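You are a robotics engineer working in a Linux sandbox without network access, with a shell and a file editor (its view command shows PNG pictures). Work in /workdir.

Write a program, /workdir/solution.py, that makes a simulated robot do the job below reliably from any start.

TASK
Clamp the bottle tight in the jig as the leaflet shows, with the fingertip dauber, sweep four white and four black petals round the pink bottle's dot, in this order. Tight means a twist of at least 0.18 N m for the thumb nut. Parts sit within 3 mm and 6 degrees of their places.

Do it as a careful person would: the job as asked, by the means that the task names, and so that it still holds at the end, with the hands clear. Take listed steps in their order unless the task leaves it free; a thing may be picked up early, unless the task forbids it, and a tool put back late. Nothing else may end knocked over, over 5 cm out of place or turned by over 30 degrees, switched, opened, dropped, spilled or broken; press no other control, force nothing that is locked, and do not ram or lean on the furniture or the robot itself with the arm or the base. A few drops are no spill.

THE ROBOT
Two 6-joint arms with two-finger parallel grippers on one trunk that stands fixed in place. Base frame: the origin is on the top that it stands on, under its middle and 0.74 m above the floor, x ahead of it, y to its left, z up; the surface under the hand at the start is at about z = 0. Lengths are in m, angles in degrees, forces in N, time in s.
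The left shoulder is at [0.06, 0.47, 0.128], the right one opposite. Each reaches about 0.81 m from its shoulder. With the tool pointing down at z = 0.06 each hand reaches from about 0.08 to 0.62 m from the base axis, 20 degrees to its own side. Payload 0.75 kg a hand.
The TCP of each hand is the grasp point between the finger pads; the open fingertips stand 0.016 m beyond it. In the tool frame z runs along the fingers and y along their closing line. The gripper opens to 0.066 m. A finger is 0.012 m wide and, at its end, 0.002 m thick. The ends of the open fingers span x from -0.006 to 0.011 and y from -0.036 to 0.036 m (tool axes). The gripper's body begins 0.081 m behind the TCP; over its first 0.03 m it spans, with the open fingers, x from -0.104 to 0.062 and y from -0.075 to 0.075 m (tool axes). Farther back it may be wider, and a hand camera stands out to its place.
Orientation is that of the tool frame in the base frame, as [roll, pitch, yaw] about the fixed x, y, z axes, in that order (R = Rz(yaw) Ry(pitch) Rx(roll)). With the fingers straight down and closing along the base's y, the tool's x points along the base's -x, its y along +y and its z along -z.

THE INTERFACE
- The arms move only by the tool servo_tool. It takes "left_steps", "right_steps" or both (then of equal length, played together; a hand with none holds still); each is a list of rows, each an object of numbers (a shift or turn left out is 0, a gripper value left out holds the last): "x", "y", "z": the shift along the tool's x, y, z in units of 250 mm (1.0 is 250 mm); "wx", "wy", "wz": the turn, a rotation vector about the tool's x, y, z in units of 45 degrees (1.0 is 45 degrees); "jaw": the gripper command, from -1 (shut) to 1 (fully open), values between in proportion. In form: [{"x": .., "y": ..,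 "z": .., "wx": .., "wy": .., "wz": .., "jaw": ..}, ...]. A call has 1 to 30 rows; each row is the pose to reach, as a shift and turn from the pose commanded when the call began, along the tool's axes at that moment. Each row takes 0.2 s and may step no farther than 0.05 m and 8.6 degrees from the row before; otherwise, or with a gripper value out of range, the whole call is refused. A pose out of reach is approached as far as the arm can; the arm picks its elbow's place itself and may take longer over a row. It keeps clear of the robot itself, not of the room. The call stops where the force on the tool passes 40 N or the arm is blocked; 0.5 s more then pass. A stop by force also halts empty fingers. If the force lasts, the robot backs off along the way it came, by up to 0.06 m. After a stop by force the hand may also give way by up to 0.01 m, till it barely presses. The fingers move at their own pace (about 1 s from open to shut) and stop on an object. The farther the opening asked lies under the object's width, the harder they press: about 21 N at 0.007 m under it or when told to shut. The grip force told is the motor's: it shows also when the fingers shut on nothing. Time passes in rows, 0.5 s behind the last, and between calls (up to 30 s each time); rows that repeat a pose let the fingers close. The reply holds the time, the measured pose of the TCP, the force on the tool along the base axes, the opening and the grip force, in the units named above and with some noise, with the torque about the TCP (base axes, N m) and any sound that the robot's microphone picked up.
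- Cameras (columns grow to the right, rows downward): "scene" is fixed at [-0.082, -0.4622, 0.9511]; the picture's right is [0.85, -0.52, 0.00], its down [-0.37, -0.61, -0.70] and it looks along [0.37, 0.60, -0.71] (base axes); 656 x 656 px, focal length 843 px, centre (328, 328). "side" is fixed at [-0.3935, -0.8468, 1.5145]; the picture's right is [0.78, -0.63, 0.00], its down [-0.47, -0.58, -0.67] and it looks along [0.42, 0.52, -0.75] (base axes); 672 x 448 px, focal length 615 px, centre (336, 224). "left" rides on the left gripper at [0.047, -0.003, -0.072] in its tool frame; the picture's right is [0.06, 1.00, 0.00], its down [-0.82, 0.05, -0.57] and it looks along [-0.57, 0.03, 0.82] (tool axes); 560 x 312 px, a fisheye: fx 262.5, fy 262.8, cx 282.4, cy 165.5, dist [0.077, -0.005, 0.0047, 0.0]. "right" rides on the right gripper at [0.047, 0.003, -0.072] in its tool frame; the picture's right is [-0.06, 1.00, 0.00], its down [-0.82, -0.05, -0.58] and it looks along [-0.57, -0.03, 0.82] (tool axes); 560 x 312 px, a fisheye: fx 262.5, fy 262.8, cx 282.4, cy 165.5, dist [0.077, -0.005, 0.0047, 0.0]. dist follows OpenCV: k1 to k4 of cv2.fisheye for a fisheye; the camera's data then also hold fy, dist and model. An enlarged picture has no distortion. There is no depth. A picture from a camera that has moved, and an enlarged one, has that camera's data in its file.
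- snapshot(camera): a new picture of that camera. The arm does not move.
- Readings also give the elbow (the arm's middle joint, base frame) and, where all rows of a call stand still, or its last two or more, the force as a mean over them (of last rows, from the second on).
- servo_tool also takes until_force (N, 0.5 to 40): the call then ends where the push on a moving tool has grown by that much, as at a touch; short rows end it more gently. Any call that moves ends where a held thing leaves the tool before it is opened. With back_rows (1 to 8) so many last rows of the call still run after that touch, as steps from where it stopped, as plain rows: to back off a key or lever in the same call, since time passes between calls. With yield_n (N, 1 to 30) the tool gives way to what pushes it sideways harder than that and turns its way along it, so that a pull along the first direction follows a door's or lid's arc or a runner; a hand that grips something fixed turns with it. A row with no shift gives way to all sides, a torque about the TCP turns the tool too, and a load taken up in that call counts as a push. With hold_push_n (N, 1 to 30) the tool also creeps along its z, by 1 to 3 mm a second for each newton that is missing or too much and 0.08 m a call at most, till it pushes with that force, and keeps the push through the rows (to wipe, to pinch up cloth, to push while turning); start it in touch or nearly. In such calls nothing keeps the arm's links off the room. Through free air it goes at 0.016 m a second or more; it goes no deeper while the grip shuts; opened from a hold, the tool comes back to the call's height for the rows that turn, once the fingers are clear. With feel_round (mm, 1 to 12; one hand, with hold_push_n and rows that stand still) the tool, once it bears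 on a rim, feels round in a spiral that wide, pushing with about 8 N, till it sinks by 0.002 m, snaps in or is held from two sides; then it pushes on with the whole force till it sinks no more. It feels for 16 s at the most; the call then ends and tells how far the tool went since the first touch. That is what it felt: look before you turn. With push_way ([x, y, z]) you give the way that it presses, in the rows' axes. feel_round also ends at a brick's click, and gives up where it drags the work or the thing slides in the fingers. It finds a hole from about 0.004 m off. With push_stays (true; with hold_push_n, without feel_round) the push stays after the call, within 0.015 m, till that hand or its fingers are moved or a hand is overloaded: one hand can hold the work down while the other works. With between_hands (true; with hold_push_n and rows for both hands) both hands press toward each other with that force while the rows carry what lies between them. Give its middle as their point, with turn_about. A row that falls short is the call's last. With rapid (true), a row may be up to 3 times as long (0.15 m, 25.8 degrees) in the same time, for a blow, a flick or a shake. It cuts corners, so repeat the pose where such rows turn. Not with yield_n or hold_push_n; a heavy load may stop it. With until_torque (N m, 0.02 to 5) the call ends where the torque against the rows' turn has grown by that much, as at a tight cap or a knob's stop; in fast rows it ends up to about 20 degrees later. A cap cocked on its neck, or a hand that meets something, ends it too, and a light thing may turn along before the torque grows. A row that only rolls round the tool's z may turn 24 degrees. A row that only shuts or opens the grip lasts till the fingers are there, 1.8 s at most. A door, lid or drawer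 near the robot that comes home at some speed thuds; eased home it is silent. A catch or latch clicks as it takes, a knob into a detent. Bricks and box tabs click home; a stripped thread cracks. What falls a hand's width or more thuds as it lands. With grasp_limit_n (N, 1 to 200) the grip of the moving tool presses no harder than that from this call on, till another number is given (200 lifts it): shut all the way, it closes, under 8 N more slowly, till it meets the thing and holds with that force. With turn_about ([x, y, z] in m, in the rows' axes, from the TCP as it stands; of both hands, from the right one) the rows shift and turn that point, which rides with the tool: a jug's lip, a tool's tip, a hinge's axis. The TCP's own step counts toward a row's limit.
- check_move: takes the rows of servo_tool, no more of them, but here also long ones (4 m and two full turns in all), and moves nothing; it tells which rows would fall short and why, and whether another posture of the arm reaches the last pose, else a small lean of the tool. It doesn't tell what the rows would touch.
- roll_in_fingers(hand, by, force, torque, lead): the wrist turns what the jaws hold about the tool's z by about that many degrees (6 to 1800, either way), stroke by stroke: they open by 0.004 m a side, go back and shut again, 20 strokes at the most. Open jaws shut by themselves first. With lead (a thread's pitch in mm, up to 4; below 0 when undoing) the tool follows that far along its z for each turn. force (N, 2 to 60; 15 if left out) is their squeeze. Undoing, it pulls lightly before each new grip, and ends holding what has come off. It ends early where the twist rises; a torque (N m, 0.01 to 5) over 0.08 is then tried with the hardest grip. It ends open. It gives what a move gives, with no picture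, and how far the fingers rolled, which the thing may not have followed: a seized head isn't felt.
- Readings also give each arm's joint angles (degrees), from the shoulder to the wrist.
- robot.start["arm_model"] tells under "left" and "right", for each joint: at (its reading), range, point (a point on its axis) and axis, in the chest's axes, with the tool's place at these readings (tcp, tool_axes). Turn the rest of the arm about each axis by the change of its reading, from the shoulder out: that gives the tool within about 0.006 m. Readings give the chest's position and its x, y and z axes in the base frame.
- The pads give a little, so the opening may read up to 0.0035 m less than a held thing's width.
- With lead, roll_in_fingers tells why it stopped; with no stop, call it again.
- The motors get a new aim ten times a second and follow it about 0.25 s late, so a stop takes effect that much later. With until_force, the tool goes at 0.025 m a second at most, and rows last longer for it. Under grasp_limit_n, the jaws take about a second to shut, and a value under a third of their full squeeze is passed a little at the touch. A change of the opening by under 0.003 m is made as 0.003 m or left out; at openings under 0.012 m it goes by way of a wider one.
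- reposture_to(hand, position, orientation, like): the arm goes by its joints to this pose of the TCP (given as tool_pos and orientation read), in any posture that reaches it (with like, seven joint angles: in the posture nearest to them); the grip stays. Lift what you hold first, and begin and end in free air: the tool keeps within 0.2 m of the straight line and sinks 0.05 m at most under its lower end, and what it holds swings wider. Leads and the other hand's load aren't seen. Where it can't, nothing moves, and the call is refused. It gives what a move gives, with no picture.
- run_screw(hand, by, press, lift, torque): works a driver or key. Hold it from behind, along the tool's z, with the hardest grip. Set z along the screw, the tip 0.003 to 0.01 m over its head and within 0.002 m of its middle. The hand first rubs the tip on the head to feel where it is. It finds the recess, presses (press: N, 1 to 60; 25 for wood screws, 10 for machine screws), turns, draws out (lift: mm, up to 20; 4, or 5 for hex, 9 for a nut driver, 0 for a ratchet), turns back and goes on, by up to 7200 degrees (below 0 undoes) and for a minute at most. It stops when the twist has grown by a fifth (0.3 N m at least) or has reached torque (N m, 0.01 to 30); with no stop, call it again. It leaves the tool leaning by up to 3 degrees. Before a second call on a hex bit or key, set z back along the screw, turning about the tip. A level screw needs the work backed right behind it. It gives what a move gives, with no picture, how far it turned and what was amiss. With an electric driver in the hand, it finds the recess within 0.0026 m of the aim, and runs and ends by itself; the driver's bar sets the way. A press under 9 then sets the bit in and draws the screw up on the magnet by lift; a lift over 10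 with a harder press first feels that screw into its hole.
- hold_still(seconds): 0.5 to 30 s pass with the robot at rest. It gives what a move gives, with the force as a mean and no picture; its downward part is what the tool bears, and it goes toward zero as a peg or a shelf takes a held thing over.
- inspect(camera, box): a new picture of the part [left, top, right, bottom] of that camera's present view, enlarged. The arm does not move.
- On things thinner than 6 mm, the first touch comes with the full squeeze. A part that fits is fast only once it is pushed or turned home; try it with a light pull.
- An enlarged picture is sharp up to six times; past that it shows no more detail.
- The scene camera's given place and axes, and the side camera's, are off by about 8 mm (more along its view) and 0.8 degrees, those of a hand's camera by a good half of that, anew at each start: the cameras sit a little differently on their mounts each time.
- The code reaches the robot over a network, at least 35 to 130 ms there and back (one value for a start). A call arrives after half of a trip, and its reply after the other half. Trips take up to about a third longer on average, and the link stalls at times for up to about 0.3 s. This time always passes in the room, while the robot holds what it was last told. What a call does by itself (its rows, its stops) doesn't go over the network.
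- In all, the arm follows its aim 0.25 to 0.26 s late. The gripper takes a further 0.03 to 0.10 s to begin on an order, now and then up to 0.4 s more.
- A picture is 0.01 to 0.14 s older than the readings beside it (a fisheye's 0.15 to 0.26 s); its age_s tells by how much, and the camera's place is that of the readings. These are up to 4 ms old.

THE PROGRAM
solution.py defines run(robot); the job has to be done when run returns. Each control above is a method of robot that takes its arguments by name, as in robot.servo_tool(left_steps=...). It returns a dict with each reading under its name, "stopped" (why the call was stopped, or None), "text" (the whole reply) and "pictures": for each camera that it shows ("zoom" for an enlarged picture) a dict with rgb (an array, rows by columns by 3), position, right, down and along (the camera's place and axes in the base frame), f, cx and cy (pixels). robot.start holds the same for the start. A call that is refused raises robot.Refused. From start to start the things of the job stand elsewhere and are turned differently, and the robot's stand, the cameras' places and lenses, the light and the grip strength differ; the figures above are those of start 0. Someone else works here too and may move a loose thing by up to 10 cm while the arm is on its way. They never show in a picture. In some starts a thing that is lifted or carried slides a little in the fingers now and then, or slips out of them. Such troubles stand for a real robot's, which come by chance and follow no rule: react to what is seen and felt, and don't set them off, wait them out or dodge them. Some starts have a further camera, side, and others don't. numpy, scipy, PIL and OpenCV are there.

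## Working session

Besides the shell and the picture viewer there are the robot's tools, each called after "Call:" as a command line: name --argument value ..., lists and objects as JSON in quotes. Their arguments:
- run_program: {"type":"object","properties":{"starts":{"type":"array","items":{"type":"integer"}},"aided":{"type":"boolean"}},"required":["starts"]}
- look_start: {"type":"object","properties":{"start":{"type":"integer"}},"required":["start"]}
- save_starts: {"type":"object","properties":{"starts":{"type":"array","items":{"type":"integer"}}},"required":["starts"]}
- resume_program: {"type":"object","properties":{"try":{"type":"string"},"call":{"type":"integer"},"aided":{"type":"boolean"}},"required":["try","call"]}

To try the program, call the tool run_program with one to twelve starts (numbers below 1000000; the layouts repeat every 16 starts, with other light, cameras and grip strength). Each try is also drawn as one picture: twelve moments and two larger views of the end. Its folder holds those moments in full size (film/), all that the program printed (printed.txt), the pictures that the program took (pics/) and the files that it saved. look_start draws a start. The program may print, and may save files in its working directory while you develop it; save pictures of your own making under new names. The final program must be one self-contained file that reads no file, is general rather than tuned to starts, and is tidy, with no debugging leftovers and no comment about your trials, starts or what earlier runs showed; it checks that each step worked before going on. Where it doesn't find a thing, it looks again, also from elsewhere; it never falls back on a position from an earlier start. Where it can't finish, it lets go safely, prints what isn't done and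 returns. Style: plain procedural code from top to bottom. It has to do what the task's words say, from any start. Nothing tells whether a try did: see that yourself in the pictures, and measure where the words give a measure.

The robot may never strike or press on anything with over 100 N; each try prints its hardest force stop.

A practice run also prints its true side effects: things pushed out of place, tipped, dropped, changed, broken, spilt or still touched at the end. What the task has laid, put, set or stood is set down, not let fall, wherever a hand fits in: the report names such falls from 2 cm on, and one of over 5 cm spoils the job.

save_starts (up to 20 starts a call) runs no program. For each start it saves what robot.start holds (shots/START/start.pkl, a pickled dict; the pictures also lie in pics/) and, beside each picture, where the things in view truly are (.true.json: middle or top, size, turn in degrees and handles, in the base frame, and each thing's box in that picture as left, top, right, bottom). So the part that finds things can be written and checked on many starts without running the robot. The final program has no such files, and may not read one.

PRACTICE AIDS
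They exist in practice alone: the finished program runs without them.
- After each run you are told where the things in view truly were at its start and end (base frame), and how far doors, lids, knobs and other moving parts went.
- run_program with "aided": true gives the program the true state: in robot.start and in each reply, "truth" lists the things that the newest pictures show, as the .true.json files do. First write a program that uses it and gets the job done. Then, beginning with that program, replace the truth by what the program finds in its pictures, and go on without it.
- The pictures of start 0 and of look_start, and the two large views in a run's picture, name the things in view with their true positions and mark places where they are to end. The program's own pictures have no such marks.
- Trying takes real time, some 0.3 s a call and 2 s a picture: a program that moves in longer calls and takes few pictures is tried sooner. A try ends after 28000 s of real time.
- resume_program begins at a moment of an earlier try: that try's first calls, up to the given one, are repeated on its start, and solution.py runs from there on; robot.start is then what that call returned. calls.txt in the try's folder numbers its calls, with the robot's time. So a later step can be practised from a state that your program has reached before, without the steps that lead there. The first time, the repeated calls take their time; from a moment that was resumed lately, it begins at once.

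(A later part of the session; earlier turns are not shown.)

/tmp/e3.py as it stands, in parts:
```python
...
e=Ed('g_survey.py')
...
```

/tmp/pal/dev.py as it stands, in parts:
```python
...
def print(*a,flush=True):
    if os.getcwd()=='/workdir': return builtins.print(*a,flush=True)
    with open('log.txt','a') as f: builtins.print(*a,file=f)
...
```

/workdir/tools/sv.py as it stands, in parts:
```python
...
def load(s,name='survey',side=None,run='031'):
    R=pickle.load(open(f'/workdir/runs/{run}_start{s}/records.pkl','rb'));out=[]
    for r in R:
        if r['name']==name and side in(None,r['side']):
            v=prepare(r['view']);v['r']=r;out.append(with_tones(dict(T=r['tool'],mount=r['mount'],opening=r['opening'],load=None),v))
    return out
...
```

View /tmp/v/ends.png

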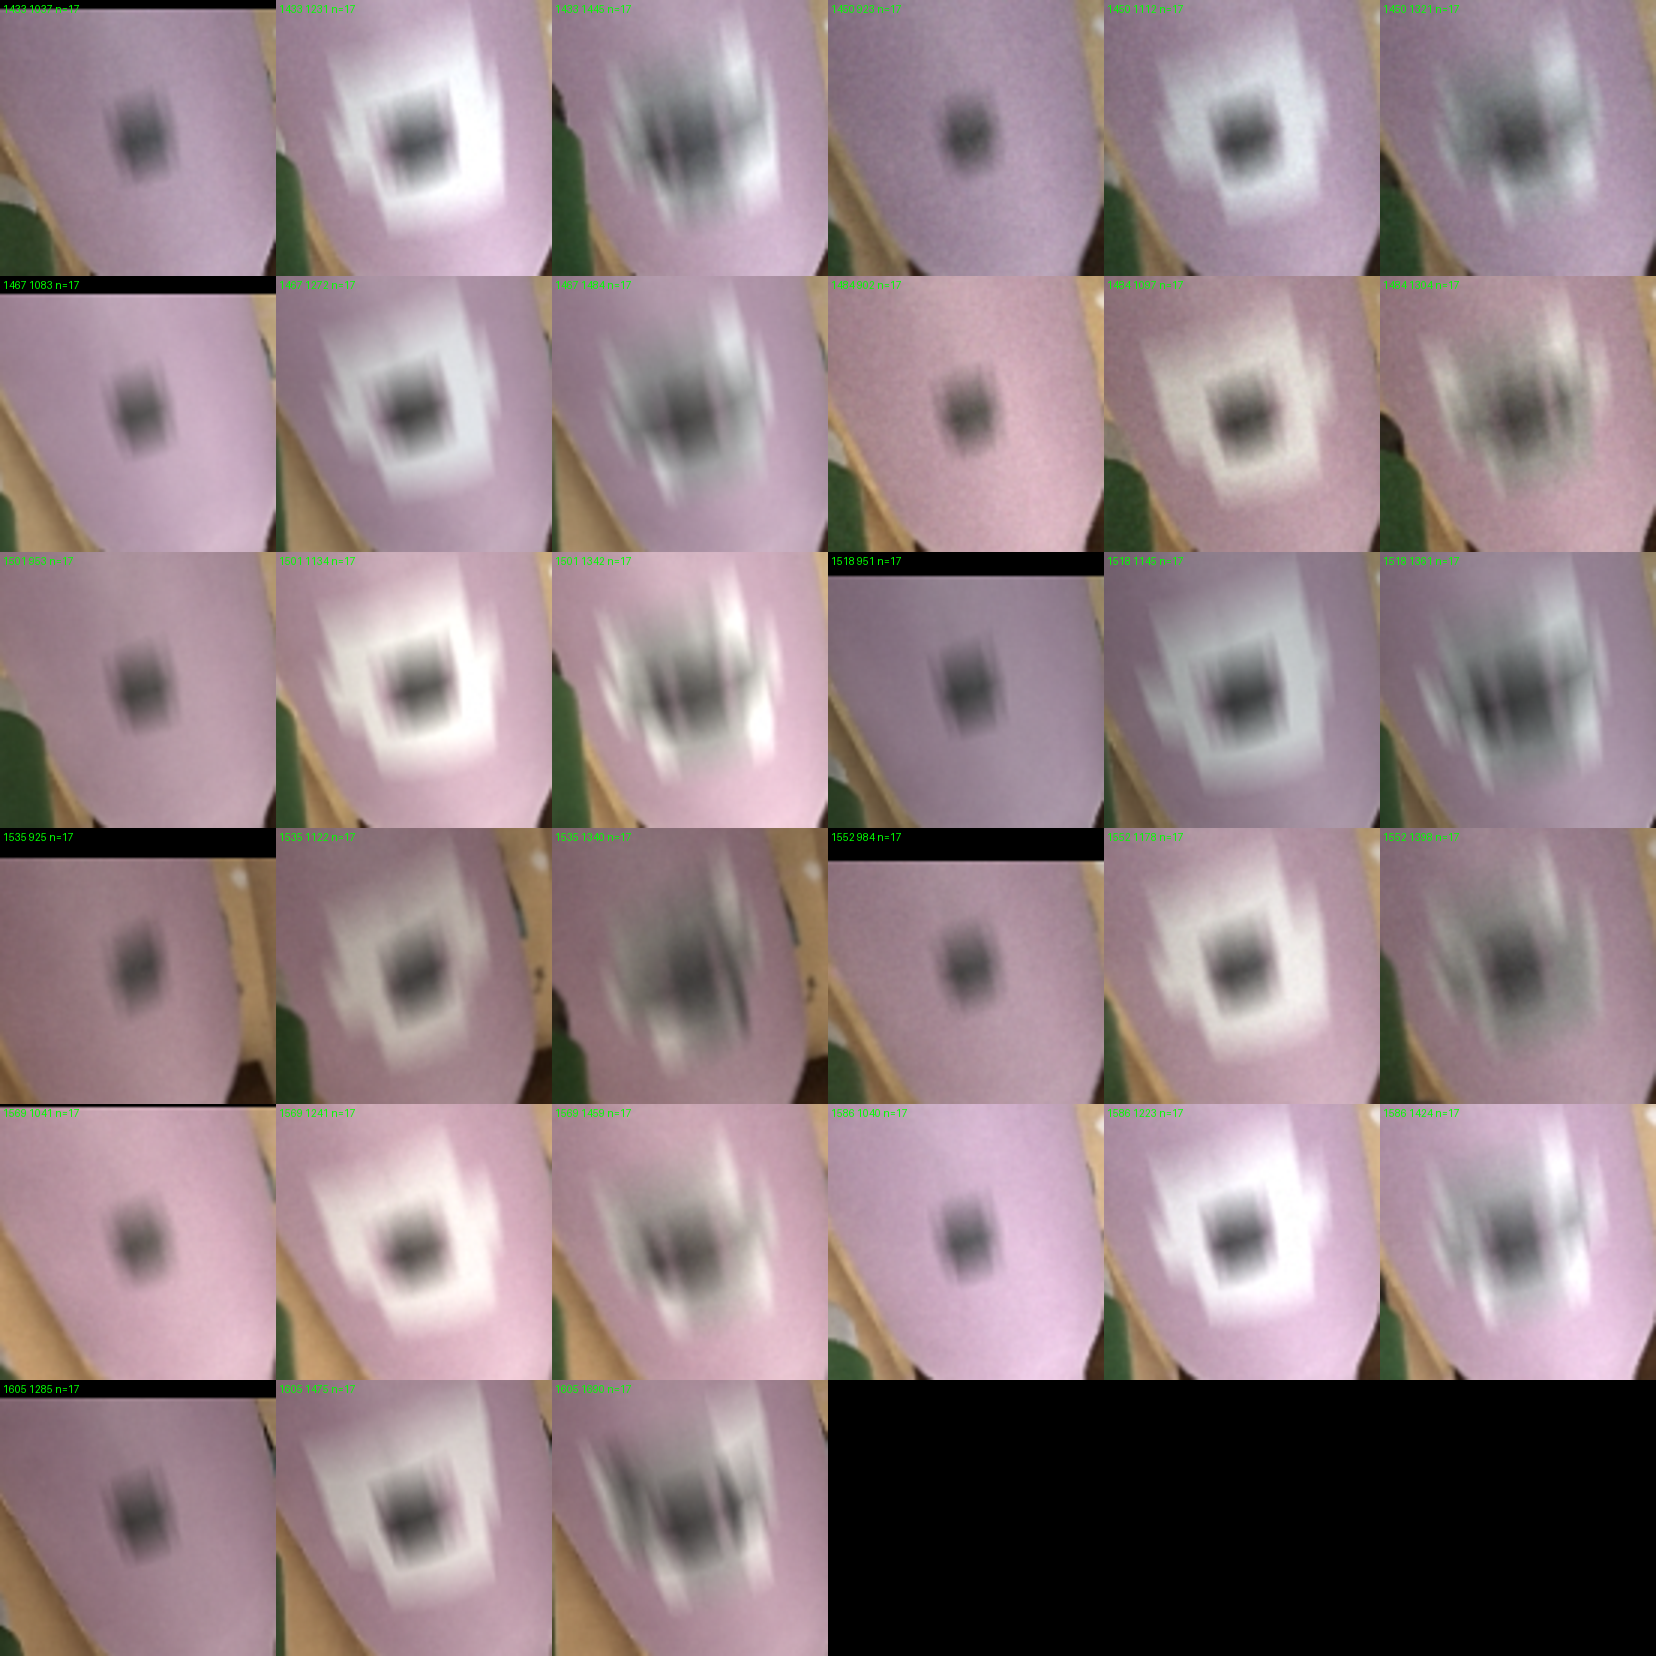

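View /workdir/runs/086_start1416/film.png

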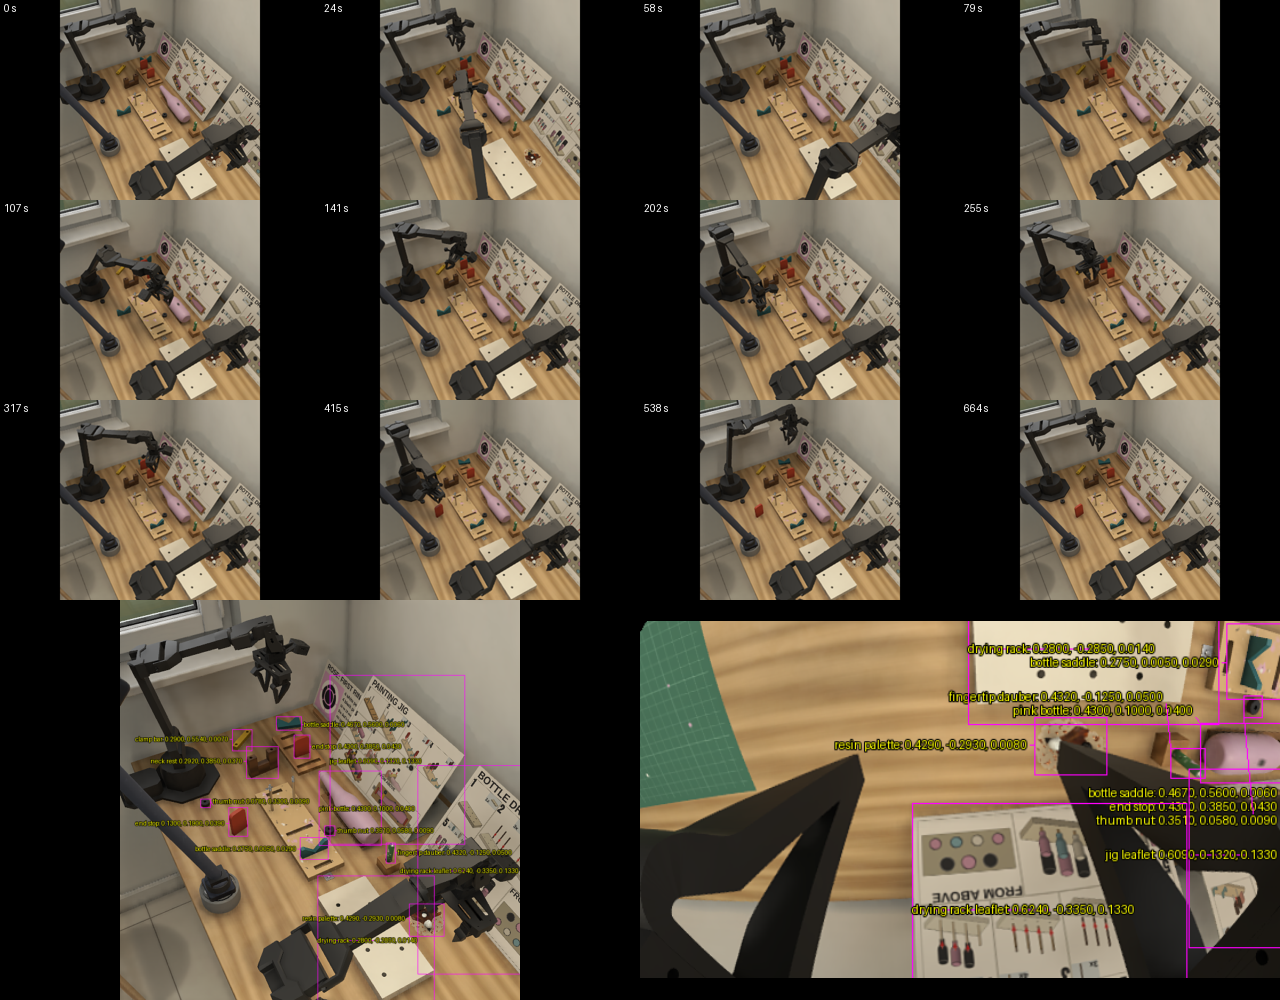

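```bash
cd /workdir; ls -la --time-style=full-iso runs/086_start*/printed.txt | awk '{print $7,$9}'; cat src/h_handle.py
```

```text
03:57:39.411006293 runs/086_start1416/printed.txt
04:10:55.396346739 runs/086_start1433/printed.txt
04:09:30.211032272 runs/086_start1450/printed.txt
04:14:35.287197563 runs/086_start1467/printed.txt
04:08:47.887808370 runs/086_start1484/printed.txt
04:13:24.063040819 runs/086_start1501/printed.txt
04:11:19.603036270 runs/086_start1518/printed.txt
04:11:29.691036639 runs/086_start1535/printed.txt
04:11:26.235036513 runs/086_start1552/printed.txt
04:13:09.731579212 runs/086_start1569/printed.txt
04:09:58.939033322 runs/086_start1586/printed.txt
04:20:41.859056820 runs/086_start1605/printed.txt

# ---------------------------------------------------------------- taking a part

RESTAGING = 15      # what it costs, in a grasp's plan, to set a part down once more
HOPELESS = 90       # the cost from which on a grasp is not tried
SPARE = 12          # how much wider than a part the fingers open, in millimetres


def grip_pose(x, z, pitch, tips=TIPS, across=0):
    """The tool in the frame of a part that it holds; unless turned across, its camera is on the part's +x side."""
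    return shift(x * MM, 0, z * MM) @ turn("z", 180 + across) @ turn("y", pitch) @ DOWN @ inv(tips)


def crampedness(arm, room, things, tool, opening):
    """A cost for working at a tool pose: it grows as room runs out there, just above it and on the way in."""
    way = [angles_for(arm, T) for T in (tool, shift(z=0.025) @ tool, tool @ shift(z=-0.04))]
    if any(angles is None for angles in way):
        return np.inf
    room_left, wrist = clearance(arm, room, np.array(way), things, opening).min() / MM, abs(way[0][5])
    return 3 * max(10 - room_left, 0) + 10 * max(3 - room_left, 0) + wrist / 100 + max(wrist - 155, 0) / 2


def yaws_of(part):
    return range(0, 360, 30) if part["kind"] is NUT else (0, 180)


def best_turn(arm, room, part, place, grip, opening):
    """The cost of putting a part in its place with this grip, and the turn of the part that keeps it lowest."""
    things = obstacles(arm, room, part)
    return min((crampedness(arm, room, things, place @ turn("z", yaw) @ grip, opening), yaw) for yaw in yaws_of(part))


def awkwardness(tool, opening):
    """A cost for the hand's lean and for nearing the table; it wants more room farther behind the fingertips."""
    points = hand_skin(round(opening))
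    over_table = (carry(tool, points)[:, 2] + 0.12 * (points[:, 2] - TIPS[2, 3])).min() / MM
    return 0.2 * lean_of(tool) + 4 * max(lean_of(tool) - 53, 0) + 5 * max(1 - over_table, 0)


def best_posture(sort, grip, opening):
    """The cost of setting a part down out of this grip, and the posture to set it in: as near to upright as can be."""
    choices = [(40 * rank + awkwardness(posture @ turn("z", yaw) @ grip, opening), posture @ turn("z", yaw))
               for (rank, posture), yaw in product(enumerate(sort["postures"]), (0, 180))]
    return min(choices, key=lambda choice: choice[0])


def righting_grips(sort, lying):
    """The grips for a part that lies in this pose, the best first, each with its cost and the width that it closes on.

    The hand leans one way to take the part and the other way to set it down, which turns the part by a quarter.
    """
    closing_lines, choices = {"x": turn("z", 90), "y": np.eye(4), "z": turn("x", 90)}, []
    for (x, z, axis, width), yaw, side, pitch in product(sort["holds"], (0, 180), (0, 180), np.arange(0, 360, 7.5)):
        place = turn("z", yaw) @ shift(x * MM, 0, z * MM)
        tips = place @ closing_lines[axis] @ turn("z", side) @ turn("y", pitch) @ DOWN
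        if lean_of(lying @ tips) < 62 and abs((lying @ tips)[2, 1]) < 0.35:
            for depth in (6, 2):
                grip = tips @ shift(z=depth * MM) @ inv(TIPS)
                sight = 0.15 * lean_of(lying @ grip @ turn("y", -35))
                cost = awkwardness(lying @ grip, width + SPARE) + best_posture(sort, grip, width + SPARE)[0]
                choices.append((cost + sight + 6 - depth, grip, width))
    return sorted(choices, key=lambda choice: choice[0])


def plan_righting(arm, room, part):
    """Chooses how to take a fallen part. Returns a plan as plan_grasp does."""
    best, things = (2 * HOPELESS, part, None, 0), obstacles(arm, room, part)
    for cost, grip, width in righting_grips(part["kind"], part["pose"]):
        if cost < best[0]:
            cramped = max(crampedness(arm, room, things, part["pose"] @ grip @ shift(z=back), width + SPARE)
                          for back in (0, -0.03))
            if cramped < HOPELESS / 2 and cost + 2 * cramped < best[0]:
                best = cost + 2 * cramped, part, grip, width
    debug("righting", where(room, part["pose"]), "%.1f" % best[0], best[3], best[2] is not None and (lean_of(part["pose"] @ best[2]), lean_of(best_posture(part["kind"], best[2], best[3] + SPARE)[1] @ best[2])))
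    return best


def plan_grasp(arm, room, part, place):
    """Chooses how to take a part so that there is room for the hand here and, if possible, at its place.

    Turns the part's frame to suit. Returns the plan's cost, the part, the grip (None if there is none) and the width
    that it closes on.
    """
    if has_fallen(part):
        return plan_righting(arm, room, part)
    grips, things = part["kind"]["grips"], obstacles(arm, room, part)
    cants = (0,) if part["pose"][2, 3] > 2 * MM else (0, 8, -8, 15, -15, 22, -22, 28, -28)
    choices = sorted((k * 1.5 + abs(pitch) * 0.2 + abs(cant) * 0.6, k, pitch, cant)
                     for k, pitch, cant in product(range(len(grips)), (0, 10, -10, 20, -20, 30, -30), cants))
    best, put_costs = (HOPELESS, 0, None, 0), {}
    for cost, k, pitch, cant in choices:
        if cost > best[0]:
            break
        x, z, across, width = grips[k]
        grip = grip_pose(x, z, pitch, across=across) @ TIPS @ turn("x", cant) @ inv(TIPS)
        if not cant and (k, pitch) not in put_costs:
            put_costs[k, pitch] = min(best_turn(arm, room, part, place, grip, width + SPARE)[0], 2 * RESTAGING)
        cost += RESTAGING if cant else put_costs[k, pitch]
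        for yaw in yaws_of(part) if cost < best[0] else ():
            total = cost + crampedness(arm, room, things, part["pose"] @ turn("z", yaw) @ grip, width + SPARE)
            if total < best[0]:
                best = total, yaw, grip, width
                chosen = k, pitch, cant  # debug
    cost, yaw, grip, width = best
    debug("grasp", where(room, part["pose"])[[0, 1, 5]], "%.1f" % cost, yaw, chosen if cost < HOPELESS else None)
    part["pose"] = part["pose"] @ turn("z", yaw)
    return cost, part, grip, width


def plan_way_to(arm, room, parts, place):
    """The plan for the handiest of these parts or, if all are hemmed in, for a loose neighbour that is in the way."""
    plans = [plan_grasp(arm, room, part, place) for part in parts]
    plan = min(plans, key=lambda plan: (plan[2] is None, plan[0]))
    if plan[2] is not None:
        return plan
    points = np.array([carry(part["pose"], part["kind"]["skin"]) for part in parts])
    others = [other for other in obstacles(arm, room, *parts)
              if "kind" in other and other["kind"]["grips"] and not other.get("fitted")]
    for other in sorted(others, key=lambda other: distance_to([other], points).min()):
        plan = plan_grasp(arm, room, other, place)
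        if plan[2] is not None and distance_to([other], points).min() < 0.04:
            return plan
    raise Failed("there is no room to take the " + parts[0]["kind"]["name"])


def come_to_part(arm, room, parts, place):
    """Brings the open hand over one of these parts, or one in their way. Returns it, its grip and its width there."""
    for _ in range(3):
        _, part, grip, width = plan_way_to(arm, room, parts, place)
        set_opening(arm, width + SPARE, 4)
        travel(arm, room, part["pose"] @ grip @ shift(z=-0.06))
        view = snapshot(arm)
        if sight_part(arm, room, part, view):
            return part, grip, width
        if not sight_part(arm, room, part, view, 18, 25, askew=True):
            break
    forget(room, part)
    raise Failed("the %s is not where it was" % part["kind"]["name"])


def rise_clear(arm, room):
    """Raises the hand until it, or what it holds, is clear of everything, as far as there is room above."""
    for _ in range(8):
        points = carry(hand_pose(arm), cargo_of(arm) if arm["load"] else hand_skin(round(arm["opening"])))
        high_enough = points[:, 2].min() > (0.02 if arm["load"] else 0.11)
        if high_enough and distance_to(obstacles(arm, room), points[None])[0] > 0.006:
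            return
        above = angles_for(arm, shift(z=0.02) @ hand_pose(arm))
        if above is None:
            return
        here, higher = clearance(arm, room, np.array([arm["angles"], above]), [], arm["opening"])
        if higher < min(here - MM, 4 * MM):
            return
        glide(arm, shift(z=0.02) @ hand_pose(arm), 8, rest=0)
        if arm["load"]:
            sight_load(arm, room, snapshot(arm))


def take(arm, room, parts, place):
    """Takes up one of these parts, or one in their way, and measures how it sits in the fingers."""
    part, grip, width = come_to_part(arm, room, parts, place)
    name = part["kind"]["name"]
    settle(arm, part["pose"] @ grip @ shift(z=-0.06), (2, 1.5, 5), 1.0)
    glide(arm, part["pose"] @ grip @ shift(z=-0.012), 10)
    if not sight_part(arm, room, part, snapshot(arm), 2, 2):
        forget(room, part)
        raise Failed("the %s is not where it was" % name)
    settle(arm, part["pose"] @ grip @ shift(z=-0.012), (2, 1.5, 5), 1.0)
    glide(arm, part["pose"] @ grip, 10)
    settle(arm, part["pose"] @ grip, (1.0, 1.0, 1.5), 1.0)
    debug("settled", gap(part["pose"] @ grip, hand_pose(arm)))
    if np.linalg.norm(to_vector(inv(part["pose"] @ grip) @ hand_pose(arm))[:3]) > 5 * MM:
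        raise Failed("the hand does not get to the " + name)
    arm["grip"] = inv(hand_pose(arm)) @ part["pose"]
    set_opening(arm, 0, 3)
    debug("closed", arm["opening"], arm["reply"][arm["side"] + "_grip_force"])
    if not width - 5 < arm["opening"] < width + 6:
        forget(room, part)
        raise Failed("the fingers missed the " + name)
    arm["load"] = part
    sight_load(arm, room, snapshot(arm))
    glide(arm, shift(z=0.03) @ hand_pose(arm), 8)
    sight_load(arm, room, snapshot(arm))
    rise_clear(arm, room)


# ---------------------------------------------------------------- setting a part down

BEARING = 8.0      # the upward force that shows a part to bear on something; the joints' friction reads as half of it


def off_place(arm, place):
    """How far the held part is from a place, in that place's axes."""
    return to_vector(inv(place) @ hand_pose(arm) @ arm["grip"])


def ease_down(arm, place, guided):
    """Lowers the held part toward a place in small steps that also mend its line, until it bears on something.

    From so many millimetres above the place on, it is guided by its slot or stud and has some play.
    """
    play_in_slot, last = spread(1.2, 1.0), np.inf
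    for _ in range(160):
        off = off_place(arm, place)
        stalled = off[2] > last - 0.4 * MM
        if arm["force"][2] > (BEARING if stalled else BEARING + 5) or off[2] < -2.5 * MM:
            break
        if off[2] < (guided - 3) * MM:
            stray = off - off.clip(-play_in_slot, play_in_slot)
            down = 2.0 * MM if np.abs(stray[:2]).max() < 0.7 * MM else 0.7 * MM
        else:
            stray = off
            down = 1.5 * MM if np.abs(off[:2]).max() < 0.5 * MM else 0.4 * MM
        aim, last = off - stray * [0.5, 0.5, 0, 0.6, 0.6, 0.6] - [0, 0, down, 0, 0, 0], off[2]
        glide(arm, place @ from_vector(aim) @ inv(arm["grip"]), rest=0)
    debug("eased", show(off), arm["force"])


def push_down(arm, force, rows, **options):
    play(arm, [{}] * rows, hold_push_n=force, push_way=(-hand_pose(arm)[2, :3]).tolist(), **options)


def draw_back(arm, height):
    """Draws the fingers back along their length until their tips are above a height."""
    for _ in range(4):
        tips = hand_pose(arm) @ TIPS
        if tips[2, 3] < height:
            glide(arm, hand_pose(arm) @ shift(z=(height + 0.008 - tips[2, 3]) / tips[2, 2]), 12)


def let_go(arm, spare=SPARE + 1):
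    """Opens the fingers and draws them back until they are clear of the part."""
    part, arm["load"] = arm["load"], None
    part["pose"] = hand_pose(arm) @ arm["grip"]
    set_opening(arm, arm["opening"] + spare, 3)
    draw_back(arm, carry(part["pose"], part["kind"]["skin"])[:, 2].max() + 0.02)


def free_spot(arm, room, posture):
    """The roomiest place on the table near by where the held part can be set in a posture and be taken again."""
    sort, here = arm["load"]["kind"], hand_pose(arm)[:3, 3]
    things, opening = obstacles(arm, room), min(round(arm["opening"]) + 30, FULL_OPENING)
    tool = posture @ inv(arm["grip"])
    next_grip = grip_pose(*sort["grips"][0][:2], 0) if posture[2, 2] > 0.9 else righting_grips(sort, posture)[0][1]
    spots = np.array([pose(arm["foot"]) @ turn("z", bearing) @ shift(radius) @ turn("z", yaw) for bearing, radius, yaw
                      in product(range(-79, 10, 6), np.arange(0.22, 0.37, 0.02), range(0, 360, 45))])
    hands = [carry(T, hand_skin(opening)[::6]) for T in (tool, posture @ next_grip)]
    cloud = np.concatenate([carry(posture, sort["skin"])] + hands)
    merits = distance_to(things + room["walls"], np.array([carry(spot, cloud) for spot in spots]))
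    best = np.inf, None
    for count, k in enumerate(np.argsort(0.03 * np.linalg.norm(spots[:, :3, 3] - here, axis=1) - merits)[:300]):
        cost = sum(crampedness(arm, room, things, spots[k] @ T, opening)
                   for T in (tool, tool @ shift(z=-0.06), posture @ next_grip))
        best = min(best, (cost, k), key=lambda choice: choice[0])
        if best[0] < count / 10:
            break
    debug("spot cost", best[0], count, merits[best[1]] if best[1] is not None else None)
    if best[0] > HOPELESS:
        raise Failed("there is no free spot for the " + sort["name"])
    return spots[best[1]]


def set_aside(arm, room):
    """Sets the held part on a free spot of the table: upright, or as near to that as the grip allows."""
    part = arm["load"]
    posture = best_posture(part["kind"], inv(arm["grip"]), arm["opening"] + SPARE)[1]
    spot = free_spot(arm, room, posture)
    debug("set aside at", where(room, spot), 180 - lean_of(posture), lean_of(posture @ inv(arm["grip"])))
    travel(arm, room, shift(z=0.03) @ spot @ posture @ inv(arm["grip"]))
    for height in (0.02, 0.006):
        sight_load(arm, room, snapshot(arm))
        settle(arm, shift(z=height) @ spot, (4, 4, 2), 1.0, point=arm["grip"] @ inv(posture))
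    push_down(arm, 3, 8)
    debug("down", gap(spot, hand_pose(arm) @ arm["grip"] @ inv(posture)))
    let_go(arm)
    spot = part["pose"] @ inv(posture)
    part["pose"] = shift(*spot[:2, 3]) @ turn("z", heading(spot)) @ posture


def good_hold(arm, room, place, leeway=1.0):
    """Whether the held part, as it now sits between the fingers, can be put in a place."""
    grip = arm["grip"]
    cost = crampedness(arm, room, obstacles(arm, room, arm["load"]), place @ inv(grip), arm["opening"] + SPARE)
    debug("hold", cost, grip[:3, 2], grip[:3, 3] / MM)
    return max(cost / (2 * RESTAGING), abs(grip[1, 2]) / np.sin(7 * DEG), lean_of(grip) / 36) < leeway


def fetch(arm, room, sort, place):
    """Takes a part of a sort with a grip that suits its place, if need be by way of a free spot.

    Returns the part's turn at that place.
    """
    parts = loose(room, sort)
    for _ in range(6):
        if not arm["load"]:
            take(arm, room, parts, place)
        if arm["load"]["kind"] is sort:
            parts = [arm["load"]]
            _, yaw = best_turn(arm, room, arm["load"], place, inv(arm["grip"]), arm["opening"] + SPARE)
            if good_hold(arm, room, place @ turn("z", yaw)):
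                return turn("z", yaw)
        set_aside(arm, room)
    raise Failed("the hand gets no good hold of the " + sort["name"])


# ---------------------------------------------------------------- putting a part into the jig

def look_at_both(arm, room):
    """Measures the held part and the jig in one picture."""
    view = snapshot(arm)
    sight_load(arm, room, view)
    sight_jig(arm, room, view)
    keep("both", view, hand_pose(arm) @ arm["mount"], [room["jig"]], own_blockers(arm, hand_pose(arm)) + [p for p in room["parts"] if p is not arm["load"]])


def look_at_seated(arm, room, part):
    """Measures a part that the hand has let go of, if need be from higher up."""
    for mm in (2, 4, 8):
        view = snapshot(arm)
        sight_jig(arm, room, view)
        if sight_part(arm, room, part, view, mm, mm, mm / 2, askew=True):
            return
        glide(arm, shift(z=0.02) @ hand_pose(arm))
    forget(room, part)
    raise Failed("the %s is not seen in its place" % part["kind"]["name"])


def is_seated(off):
    """Whether a part that is so far off its place sits in it; the limits allow for what the camera may be off."""
    return np.linalg.norm(off[:2]) < 2.5 * MM and abs(off[2]) < 4.5 * MM and np.linalg.norm(off[3:]) < 5 * DEG


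def put_in(arm, room, place, mouth):
    """Lowers the held part into its place in the jig, whose slot or stud begins mouth millimetres higher.

    Where the part bears on the rim, it feels round for its way in; failing that, it is lifted off and lined up again.
    Each miss turns it in the fingers, so after two it is set aside, to be taken anew.
    """
    part, guided = arm["load"], min(mouth, SHANK_TOP - place[2, 3] / MM)
    travel(arm, room, shift(z=(mouth + 22) * MM) @ place @ inv(arm["grip"]))
    for _ in range(2):
        look_at_both(arm, room)
        if not good_hold(arm, room, place, 1.3):
            raise Failed("the %s has turned in the fingers" % part["kind"]["name"])
        settle(arm, shift(z=(mouth + 7) * MM) @ place, point=arm["grip"])
        look_at_both(arm, room)
        ease_down(arm, place, guided)
        if off_place(arm, place)[2] > 3 * MM:
            push_down(arm, 3, 5, feel_round=3)
            debug("felt", show(off_place(arm, place)), arm["force"], arm["reply"]["stopped"])
            ease_down(arm, place, guided)
        look_at_both(arm, room)
        off = off_place(arm, place)
        debug("seen", show(off))
        if np.linalg.norm(off[:2]) < 4 * MM and abs(off[2]) < 4.5 * MM:
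            let_go(arm)
            part["pose"] = place
            return
        glide(arm, shift(z=(mouth + 18) * MM - off[2]) @ hand_pose(arm), 5)
    sight_load(arm, room, snapshot(arm))
    set_aside(arm, room)
    raise Failed("the %s does not go into its place" % part["kind"]["name"])


def fit_part(arm, room, sort, seat, mouth):
    """Puts a part of a sort on its seat in the jig, unless it is there already, sees that it sits, and returns it."""
    place = room["jig"]["pose"] @ pose(np.array(seat) * MM)
    part = min(loose(room, sort), key=lambda part: np.linalg.norm(part["pose"][:2, 3] - place[:2, 3]))
    if not arm["load"] and not has_fallen(part) and np.linalg.norm(part["pose"][:2, 3] - place[:2, 3]) < 0.015:
        grip = grip_pose(*sort["grips"][0][:2], 0)
        part["pose"] = place = place @ turn("z", best_turn(arm, room, part, place, grip, arm["opening"])[1])
        travel(arm, room, place @ grip @ shift(z=-0.07))
        look_at_seated(arm, room, part)
    if arm["load"] or not is_seated(to_vector(inv(place) @ part["pose"])):
        place = place @ fetch(arm, room, sort, place)
        part = arm["load"]
        part["pose"] = place      # should it leave the fingers near by, it is first looked for there
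        put_in(arm, room, place, mouth)
        look_at_seated(arm, room, part)
    debug("SEATED", sort["name"], gap(place, part["pose"]))
    if not is_seated(to_vector(inv(place) @ part["pose"])):
        raise Failed("the %s does not sit right" % sort["name"])
    part["fitted"] = True
    return part


# ---------------------------------------------------------------- the bottle

CORNER = shift(8.5 * MM, 0, 15 * MM)   # the fingertips' corner, about which the pinched bottle swivels
NECK_PINCH = -28.0
AXIS = 72.5                            # the height of the bottle's axis in the jig
SETTLES_BACK = 0.7                     # how far the bottle goes toward its base as its neck comes down into the rest


def laid(jig, tilt):
    """The bottle's pose when it lies on the far saddle with its neck raised by so many degrees."""
    forward_by = 0.6 * max(tilt - 7, 0)
    return (jig["pose"] @ shift(0, (forward_by - 111) * MM, (AXIS + tilt / 15) * MM) @ turn("z", -90) @ turn("y", tilt)
            @ shift(-111 * MM))


def pinched_at(arm):
    """The place (x, z) of the fingertips' corner on the held bottle, in millimetres."""
    return (inv(arm["grip"]) @ CORNER)[[0, 2], 3] / MM


def pinch_neck(arm, bottle, grip):
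    settle(arm, bottle["pose"] @ grip, (1.5, 1.0, 1.5), 1.0)
    set_opening(arm, 0, 3)
    debug("closed", arm["opening"])
    if not 36 < arm["opening"] < 56:
        raise Failed("the fingers missed the bottle's neck")
    arm["load"], arm["grip"] = bottle, inv(hand_pose(arm)) @ bottle["pose"]


def take_bottle(arm, room, bottle):
    """The body is wider than the grip: the leaning hand pinches the neck, whose end then bears on the palm."""
    grip = grip_pose(NECK_PINCH, 0, 45, CORNER)
    set_opening(arm, FULL_OPENING, 4)
    travel(arm, room, shift(z=0.08) @ bottle["pose"] @ grip)
    for rise, mm in ((0.03, 6), (0.006, 3)):
        view = snapshot(arm)
        sight_jig(arm, room, view)
        if not sight_part(arm, room, bottle, view, mm, mm / 2):
            raise Failed("the bottle is not where it was")
        glide(arm, shift(z=rise) @ bottle["pose"] @ grip, 10)
    pinch_neck(arm, bottle, grip)
    arm["grip"] = inv(grip_pose(NECK_PINCH - 1.5, 0, 58, CORNER))
    glide(arm, shift(z=0.075) @ bottle["pose"] @ shift(0.008) @ grip, 6)
    debug("lifted", arm["opening"])
    glide(arm, shift(z=0.13) @ bottle["pose"] @ shift(0.008) @ grip, 8)
    sight_load(arm, room, snapshot(arm))
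    debug("held", arm["opening"], pinched_at(arm))


def lay_bottle(arm, room):
    """Sets the bottle's base into the far saddle, then lowers its neck while the hand comes upright."""
    jig, bottle = room["jig"], arm["load"]
    bottle["pose"] = laid(jig, 0)      # should it leave the fingers, it is first looked for there
    glide(arm, shift(z=0.035) @ laid(jig, 20) @ inv(arm["grip"]), 12)
    look_at_both(arm, room)
    settle(arm, shift(z=0.012) @ laid(jig, 20), (2, 2, 3), 1.0, point=arm["grip"])
    debug("over", show(off_place(arm, laid(jig, 20))), arm["opening"], pinched_at(arm))
    pinch, pitch = pinched_at(arm), np.arcsin(arm["grip"][2, 0]) / DEG
    path = [laid(jig, 20 - 11 * s ** 1.5) @ grip_pose(*pinch, pitch + (18 - pitch) * s, CORNER)
            for s in np.linspace(0, 1, 20)]
    follow(arm, inv(hand_pose(arm)) @ np.array([shift(z=0.008) @ path[0], shift(z=0.004) @ path[0]] + path))
    arm["grip"] = inv(grip_pose(*pinch, 18, CORNER))
    for tilt, ahead in ((7, 0), (3.5, 1.2), (0.8, 1.2)):
        look_at_both(arm, room)
        debug("low", tilt, show(off_place(arm, laid(jig, 0))), arm["opening"], pinched_at(arm))
        grip = grip_pose(*pinched_at(arm), 8 + tilt, CORNER)
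        settle(arm, laid(jig, tilt) @ shift(-ahead * MM) @ grip @ CORNER, (1, 1, 2), 1.5, tries=8, point=CORNER)
        arm["grip"] = inv(grip)
    debug("down", show(off_place(arm, laid(jig, 0))), arm["opening"], arm["force"])
    push_down(arm, 3, 5)
    debug("pushed", show(off_place(arm, laid(jig, 0))), arm["opening"])
    let_go(arm, 15)
    bottle["pose"] = laid(jig, 0)


def sight_laid_bottle(arm, room, bottle):
    """Looks across the jig at the bottle, which may also lie aslant. Returns how far it is from its place."""
    place = laid(room["jig"], 0)
    travel(arm, room, aimed(arm, carry(place, [-0.1, 0, 0]), 0.2, heading(room["jig"]["pose"]) + 180, 10))
    view = snapshot(arm)
    sight_jig(arm, room, view)
    bottle["pose"] = place
    record("laid", arm, view, room=pickle.dumps(room))
    if not sight_part(arm, room, bottle, view, 5, 0.5, 0.3, 0.7, askew=True):
        forget(room, bottle)
        raise Failed("the bottle is not seen in the jig")
    return to_vector(inv(place) @ bottle["pose"])


def shift_bottle(arm, room, bottle, place):
    """Shifts the laid bottle to a place near by. Its neck is raised for that, as the saddles would else only rock."""
    grip = grip_pose(-50, 0, -8, CORNER)
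    set_opening(arm, 58, 2)
    travel(arm, room, bottle["pose"] @ grip @ shift(z=-0.055))
    sight_jig(arm, room, snapshot(arm))
    glide(arm, bottle["pose"] @ grip, 8)
    pinch_neck(arm, bottle, grip)
    held, goal = hand_pose(arm) @ CORNER, (place @ inv(arm["grip"]) @ CORNER)[:3, 3]
    raised = max(held[2, 3], goal[2] + 5 * MM)
    for point in ([*held[:2, 3], raised], [*goal[:2], raised], goal + [0, 0, 1.5 * MM]):
        settle(arm, pose(point, held[:3, :3]), (0.5, 2, 1.5), 3, tries=8, point=CORNER)
        debug("slid", (hand_pose(arm) @ CORNER)[:3, 3] / MM - goal / MM, arm["force"]);truth(arm["robot"], "pink")
    push_down(arm, 3, 5)
    let_go(arm, 15)


def centre_bottle(arm, room, bottle):
    """Sees to it that the bottle lies midway between the end stops."""
    for limit in (1.2, 1.2, 1.2, 1.6, 1.6, 2.0):
        off = sight_laid_bottle(arm, room, bottle)
        debug("bottle off", show(off));truth(arm["robot"], "pink")
        if abs(off[0]) < limit * MM and is_seated(off) and abs(off[4]) < 2 * DEG:
            return
        shift_bottle(arm, room, bottle, laid(room["jig"], 0) @ shift(-SETTLES_BACK * MM))
    raise Failed("the bottle does not lie midway between the end stops")


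def fit_bottle(arm, room):
    """Lays the bottle into the saddles and the neck rest, unless it lies there already, and centres it."""
    bottle = loose(room, BOTTLE)[0]
    if not arm["load"] and not covers(room["jig"], bottle["pose"][:3, 3], 0):
        take_bottle(arm, room, bottle)
    if arm["load"]:
        lay_bottle(arm, room)
    centre_bottle(arm, room, bottle)
    bottle["fitted"] = True
```

```bash
cd /workdir; R=runs/086_start1605; grep -n hold_still $R/calls.txt | head -20; python3 - <<'E'
import json,glob,os,numpy as np
R='/workdir/runs/086_start1605'
L=[]
for f in glob.glob(R+'/pics/*_left.json'):
    j=json.load(open(f)); L.append((int(os.path.basename(f).split('_')[0]),j))
L.sort(key=lambda e:e[0])
print(L[0][1].keys())
for n,j in L:
    if 560<n<1150 and j['position'][2]<0.14: print(n,np.round(j['position'],3),np.round(j['along'],2))
E
```

```text
270:270 408.8 s hold_still
811:811 1074.5 s hold_still
862:862 1155.2 s hold_still
911:911 1237.8 s hold_still
961:961 1317.6 s hold_still
dict_keys(['position', 'right', 'down', 'along', 'f', 'cx', 'cy', 'fy', 'dist', 'model', 'age_s'])
603 [0.197 0.455 0.114] [ 0.45  0.1  -0.89]
608 [0.193 0.452 0.098] [ 0.45  0.1  -0.89]
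610 [0.189 0.45  0.123] [ 0.43  0.1  -0.9 ]
676 [0.332 0.264 0.114] [ 0.47  0.06 -0.88]
680 [0.326 0.265 0.096] [ 0.46  0.05 -0.89]
682 [0.324 0.266 0.113] [ 0.43  0.07 -0.9 ]
684 [0.322 0.266 0.134] [ 0.43  0.07 -0.9 ]
861 [0.21  0.577 0.118] [ 0.17 -0.2  -0.97]
897 [0.183 0.552 0.116] [ 0.13  0.03 -0.99]
951 [0.181 0.549 0.116] [ 0.13  0.03 -0.99]
1001 [0.183 0.55  0.116] [ 0.13  0.03 -0.99]
1053 [0.162 0.541 0.114] [ 0.28  0.19 -0.94]
1063 [0.16 0.54 0.1 ] [ 0.28  0.19 -0.94]
1065 [0.156 0.538 0.128] [ 0.26  0.19 -0.95]
```

```bash
cd /workdir; R=runs/086_start1605; python3 - <<'E'
import cv2,numpy as np,glob,os
R='/workdir/runs/086_start1605/pics/'
N=sorted(int(os.path.basename(f).split('_')[0]) for f in glob.glob(R+'*_left.png'))
ks=[861,897,951,1001,1053,1063]
prev=[N[N.index(k)-1] for k in ks[:3]]
ims=[]
for k in prev+ks:
    im=cv2.imread(R+'%03d_left.png'%k); cv2.putText(im,str(k),(5,20),0,0.7,(0,255,0),2); ims.append(im)
cv2.imwrite('/tmp/v/n.png',np.vstack([np.hstack(ims[i:i+3]) for i in (0,3,6)]))
E
sed -n 845,866p $R/calls.txt; cat src/e_plan.py | sed -n 1,140p
```

```text
845 1140.5 s snapshot
846 1141.6 s servo_tool
847 1142.4 s servo_tool
848 1143.2 s servo_tool
849 1144.0 s servo_tool
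850 1144.8 s servo_tool
851 1145.6 s servo_tool
852 1146.4 s servo_tool
853 1147.2 s servo_tool
854 1148.0 s servo_tool
855 1148.8 s servo_tool
856 1149.6 s servo_tool
857 1150.4 s servo_tool
858 1151.2 s servo_tool
859 1152.0 s servo_tool
860 1152.8 s servo_tool
861 1153.7 s servo_tool
862 1155.2 s hold_still
863 1156.7 s servo_tool
864 1158.5 s servo_tool
865 1159.9 s servo_tool
866 1161.3 s servo_tool

# ---------------------------------------------------------------- keeping clear

ROOMY = 0.02      # the distance from everything that long moves keep


def finger_solids(opening, grow):
    sections = (((8.9, -1), (0, 2), 15.5), ((20, -21), (5, 26), -39),
                ((26, -28), (6, 34), -52), ((20, -28), (8, 34), -80))
    return [solid([(x, side * (opening / 2 + y), z) for xs, ys, z in piece for x in xs for y in ys], grow)
            for side in (1, -1) for piece in (sections[:2], sections[1:])]


@cache
def hand_skin(opening):
    """Points on the fingers, the rail, the camera, the mount opposite it and the wrist, in the tool's frame."""
    body = (((-28, 26), (-75, 75), (-115, -81)), ((35, 62), (-12, 12), (-88, -64)),
            ((-104, -55), (-23, 23), (-140, -98)), ((-32, 32), (-35, 35), (-230, -115)))
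    return np.concatenate([skin(finger_solids(opening, 0), 6), skin([block(*ranges) for ranges in body], 13)])


def distance_to(things, clouds):
    """For each cloud of points, its least distance from the things' solids; below zero where it reaches into one."""
    least = np.full(len(clouds), ROOMY + 0.025)
    points, owners = clouds.reshape(-1, 3), np.repeat(np.arange(len(clouds)), clouds.shape[1])
    low, high = points.min(0), points.max(0)
    for thing in things:
        for body in thing["shape"]["solids"]:
            corners = carry(thing["pose"], body["corners"])
            start, end = corners.min(0) - least.max(), corners.max(0) + least.max()
            if (start < high).all() and (end > low).all():
                near = ((points > start) & (points < end)).all(1)
                gaps = carry(inv(thing["pose"]), points[near]) @ body["planes"][:, :3].T + body["planes"][:, 3]
                np.minimum.at(least, owners[near], gaps.max(1))
    return least


def obstacles(arm, room, *spared):
    """All that stands on the table, but for the held part and the spared ones."""
    parts = [part for part in room["parts"] if not any(part is other for other in (arm["load"], *spared))]
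    return [room["jig"]] + room["racks"] + parts


def off_foot(points):
    """How far points, given from the arm's foot, are from the space that the robot keeps free round that foot."""
    radius, height = np.hypot(points[..., 0], points[..., 1]), points[..., 2]
    return np.minimum(np.maximum(radius - 0.106, height - 0.076), np.maximum(radius - 0.068, height - 0.17)).min(-1)


def clearance(arm, room, angles, things, opening, cargo=None):
    """For rows of joint angles, how far the hand, points that it carries and the arm's links are from everything."""
    tools, axes, points = forward(arm, angles)
    true = warp(arm, angles, arm["errors"]) @ tools
    own = hand_skin(round(opening))
    hand = own if cargo is None else np.concatenate([own, cargo])
    hand = hand @ true[:, :3, :3].transpose(0, 2, 1) + true[:, None, :3, 3]
    own = own @ tools[:, :3, :3].transpose(0, 2, 1) + tools[:, None, :3, 3]
    shoulder, elbow, wrist = points[:, 1], points[:, 2], points[:, 4]
    knee = shoulder + Rotation.from_rotvec(-11.3 * DEG * axes[:, 1]).apply(elbow - shoulder)
    links = np.concatenate([np.linspace(shoulder, knee, 16, axis=1), np.linspace(elbow, wrist, 12, axis=1)], 1)
    upper_arm = np.linalg.norm(own[:, ::5, None] - links[:, None, :12:2], axis=-1).min((1, 2)) - 0.05
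    foot_error = arm["errors"][10:] * MM
    return np.min([distance_to(things + room["walls"], hand), distance_to(room["walls"], links + foot_error) - 0.022,
                   hand[..., 2].min(1) + 0.007, upper_arm, off_foot(own - arm["foot"]),
                   off_foot(hand - arm["foot"] - foot_error) + 0.008], 0)


def cargo_of(arm):
    return carry(arm["grip"], arm["load"]["kind"]["skin"]) if arm["load"] else None


def swing(arm, goal):
    """A move in which all joints turn evenly to the goal's angles."""
    fine = forward(arm, np.linspace(arm["angles"], goal, 21))[0]
    length, angle = (20 * max(np.linalg.norm(to_vector(inv(a) @ b)[part]) for a, b in zip(fine, fine[1:]))
                     for part in (slice(3), slice(3, 6)))
    shares = eased(np.r_[length, 0, 0, angle, 0, 0], 28 if length > 0.08 else 28 / 3, 8.0)
    arm["fix"] = np.zeros(6)
    follow(arm, inv(fine[0]) @ forward(arm, arm["angles"] + np.outer(shares, goal - arm["angles"]))[0])


def stations(a, b):
    """Joint angles at short intervals on an even move."""
    return np.linspace(a, b, int(np.abs(b - a)[:5].max() / 1.5 + abs(b - a)[5] / 8) + 3)


def way_out(arm, start, hub, measure):
    """Joint angles on the roomiest short way from start to the hub, found step by step on a lattice."""
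    moves = np.array([move for move in product((-1, 0, 1), (-1, 0, 1), (0, 1)) if any(move)])
    least = min(measure(start)[0] - 0.0015, 0.003)
    hub = np.r_[hub[:5], start[5]]
    queue, visited = [(0.0, 0.0, (0, 0, 0), [tuple(start)])], set()
    while queue and len(visited) < 500:
        _, cost, cell, way = heappop(queue)
        if cell not in visited:
            visited.add(cell)
            here = np.array(way[-1])
            if measure(here)[0] > ROOMY and measure(stations(here, hub)).min() > ROOMY:
                return np.array(way + [hub])
            steps = np.linalg.solve(joint_rates(arm, here), np.c_[moves * 0.012, 0 * moves].T).T * [1, 1, 1, 1, 1, 0]
            steps *= np.minimum(1, 10 / np.abs(steps).max(1, keepdims=True))
            gaps = np.minimum(measure(here + steps / 2), measure(here + steps))
            costs = cost + np.linalg.norm(moves, axis=1) * (1 + 4 * (1 - gaps / ROOMY).clip(0) ** 2)
            remaining = np.linalg.norm(forward(arm, here + steps)[0][:, :3, 3] - forward(arm, hub)[0][0, :3, 3], axis=1)
            for k in np.flatnonzero((gaps > least) & (overreach(arm, here + steps) < max(overreach(arm, here)[0], 0))):
                heappush(queue, (costs[k] + 2 * remaining[k] / 0.012, costs[k], tuple(cell + moves[k]),
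                                 way + [tuple(here + steps[k])]))
    raise Failed("the %s arm finds no clear way" % arm["side"])


def find_way(arm, room, goal):
    """Joint angles to pass on a clear way to the goal: by a hub in free air, with all short cuts that are as safe."""
    things, cargo = obstacles(arm, room), cargo_of(arm)

    def measure(angles):
        return clearance(arm, room, angles, things, arm["opening"], cargo)

    if measure(stations(arm["angles"], goal)).min() > ROOMY:
        return [goal]
    inward = unit(room["jig"]["pose"][:3, 3] - arm["foot"])
    hub = angles_for(arm, pose(arm["foot"] + 0.33 * inward + [0, 0, 0.25]) @ DOWN)
    way = np.concatenate([way_out(arm, arm["angles"], hub, measure), way_out(arm, goal, hub, measure)[::-1]])
    gaps, passed = measure(way).clip(None, ROOMY), [0]
    while passed[-1] < len(way) - 1:
        for k in range(len(way) - 1, passed[-1], -1):
            cut = stations(way[passed[-1]], way[k])
            nearest = np.linalg.norm(cut[:, None, :3] - way[passed[-1]:k + 1, :3], axis=-1).argmin(1)
            if k == passed[-1] + 1 or (measure(cut) > gaps[passed[-1] + nearest] - 0.002).all():
                passed.append(k)
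                break
    debug("way with", len(passed) - 2, "vias; gaps", gaps[passed] / MM)
    return way[passed[1:]]


def travel(arm, room, target):
    """Goes to a true pose on a clear way."""
    goal = angles_for(arm, target)
    if goal is None:
        raise Failed("a pose is out of the %s arm's reach" % arm["side"])
    for angles in find_way(arm, room, goal):
```

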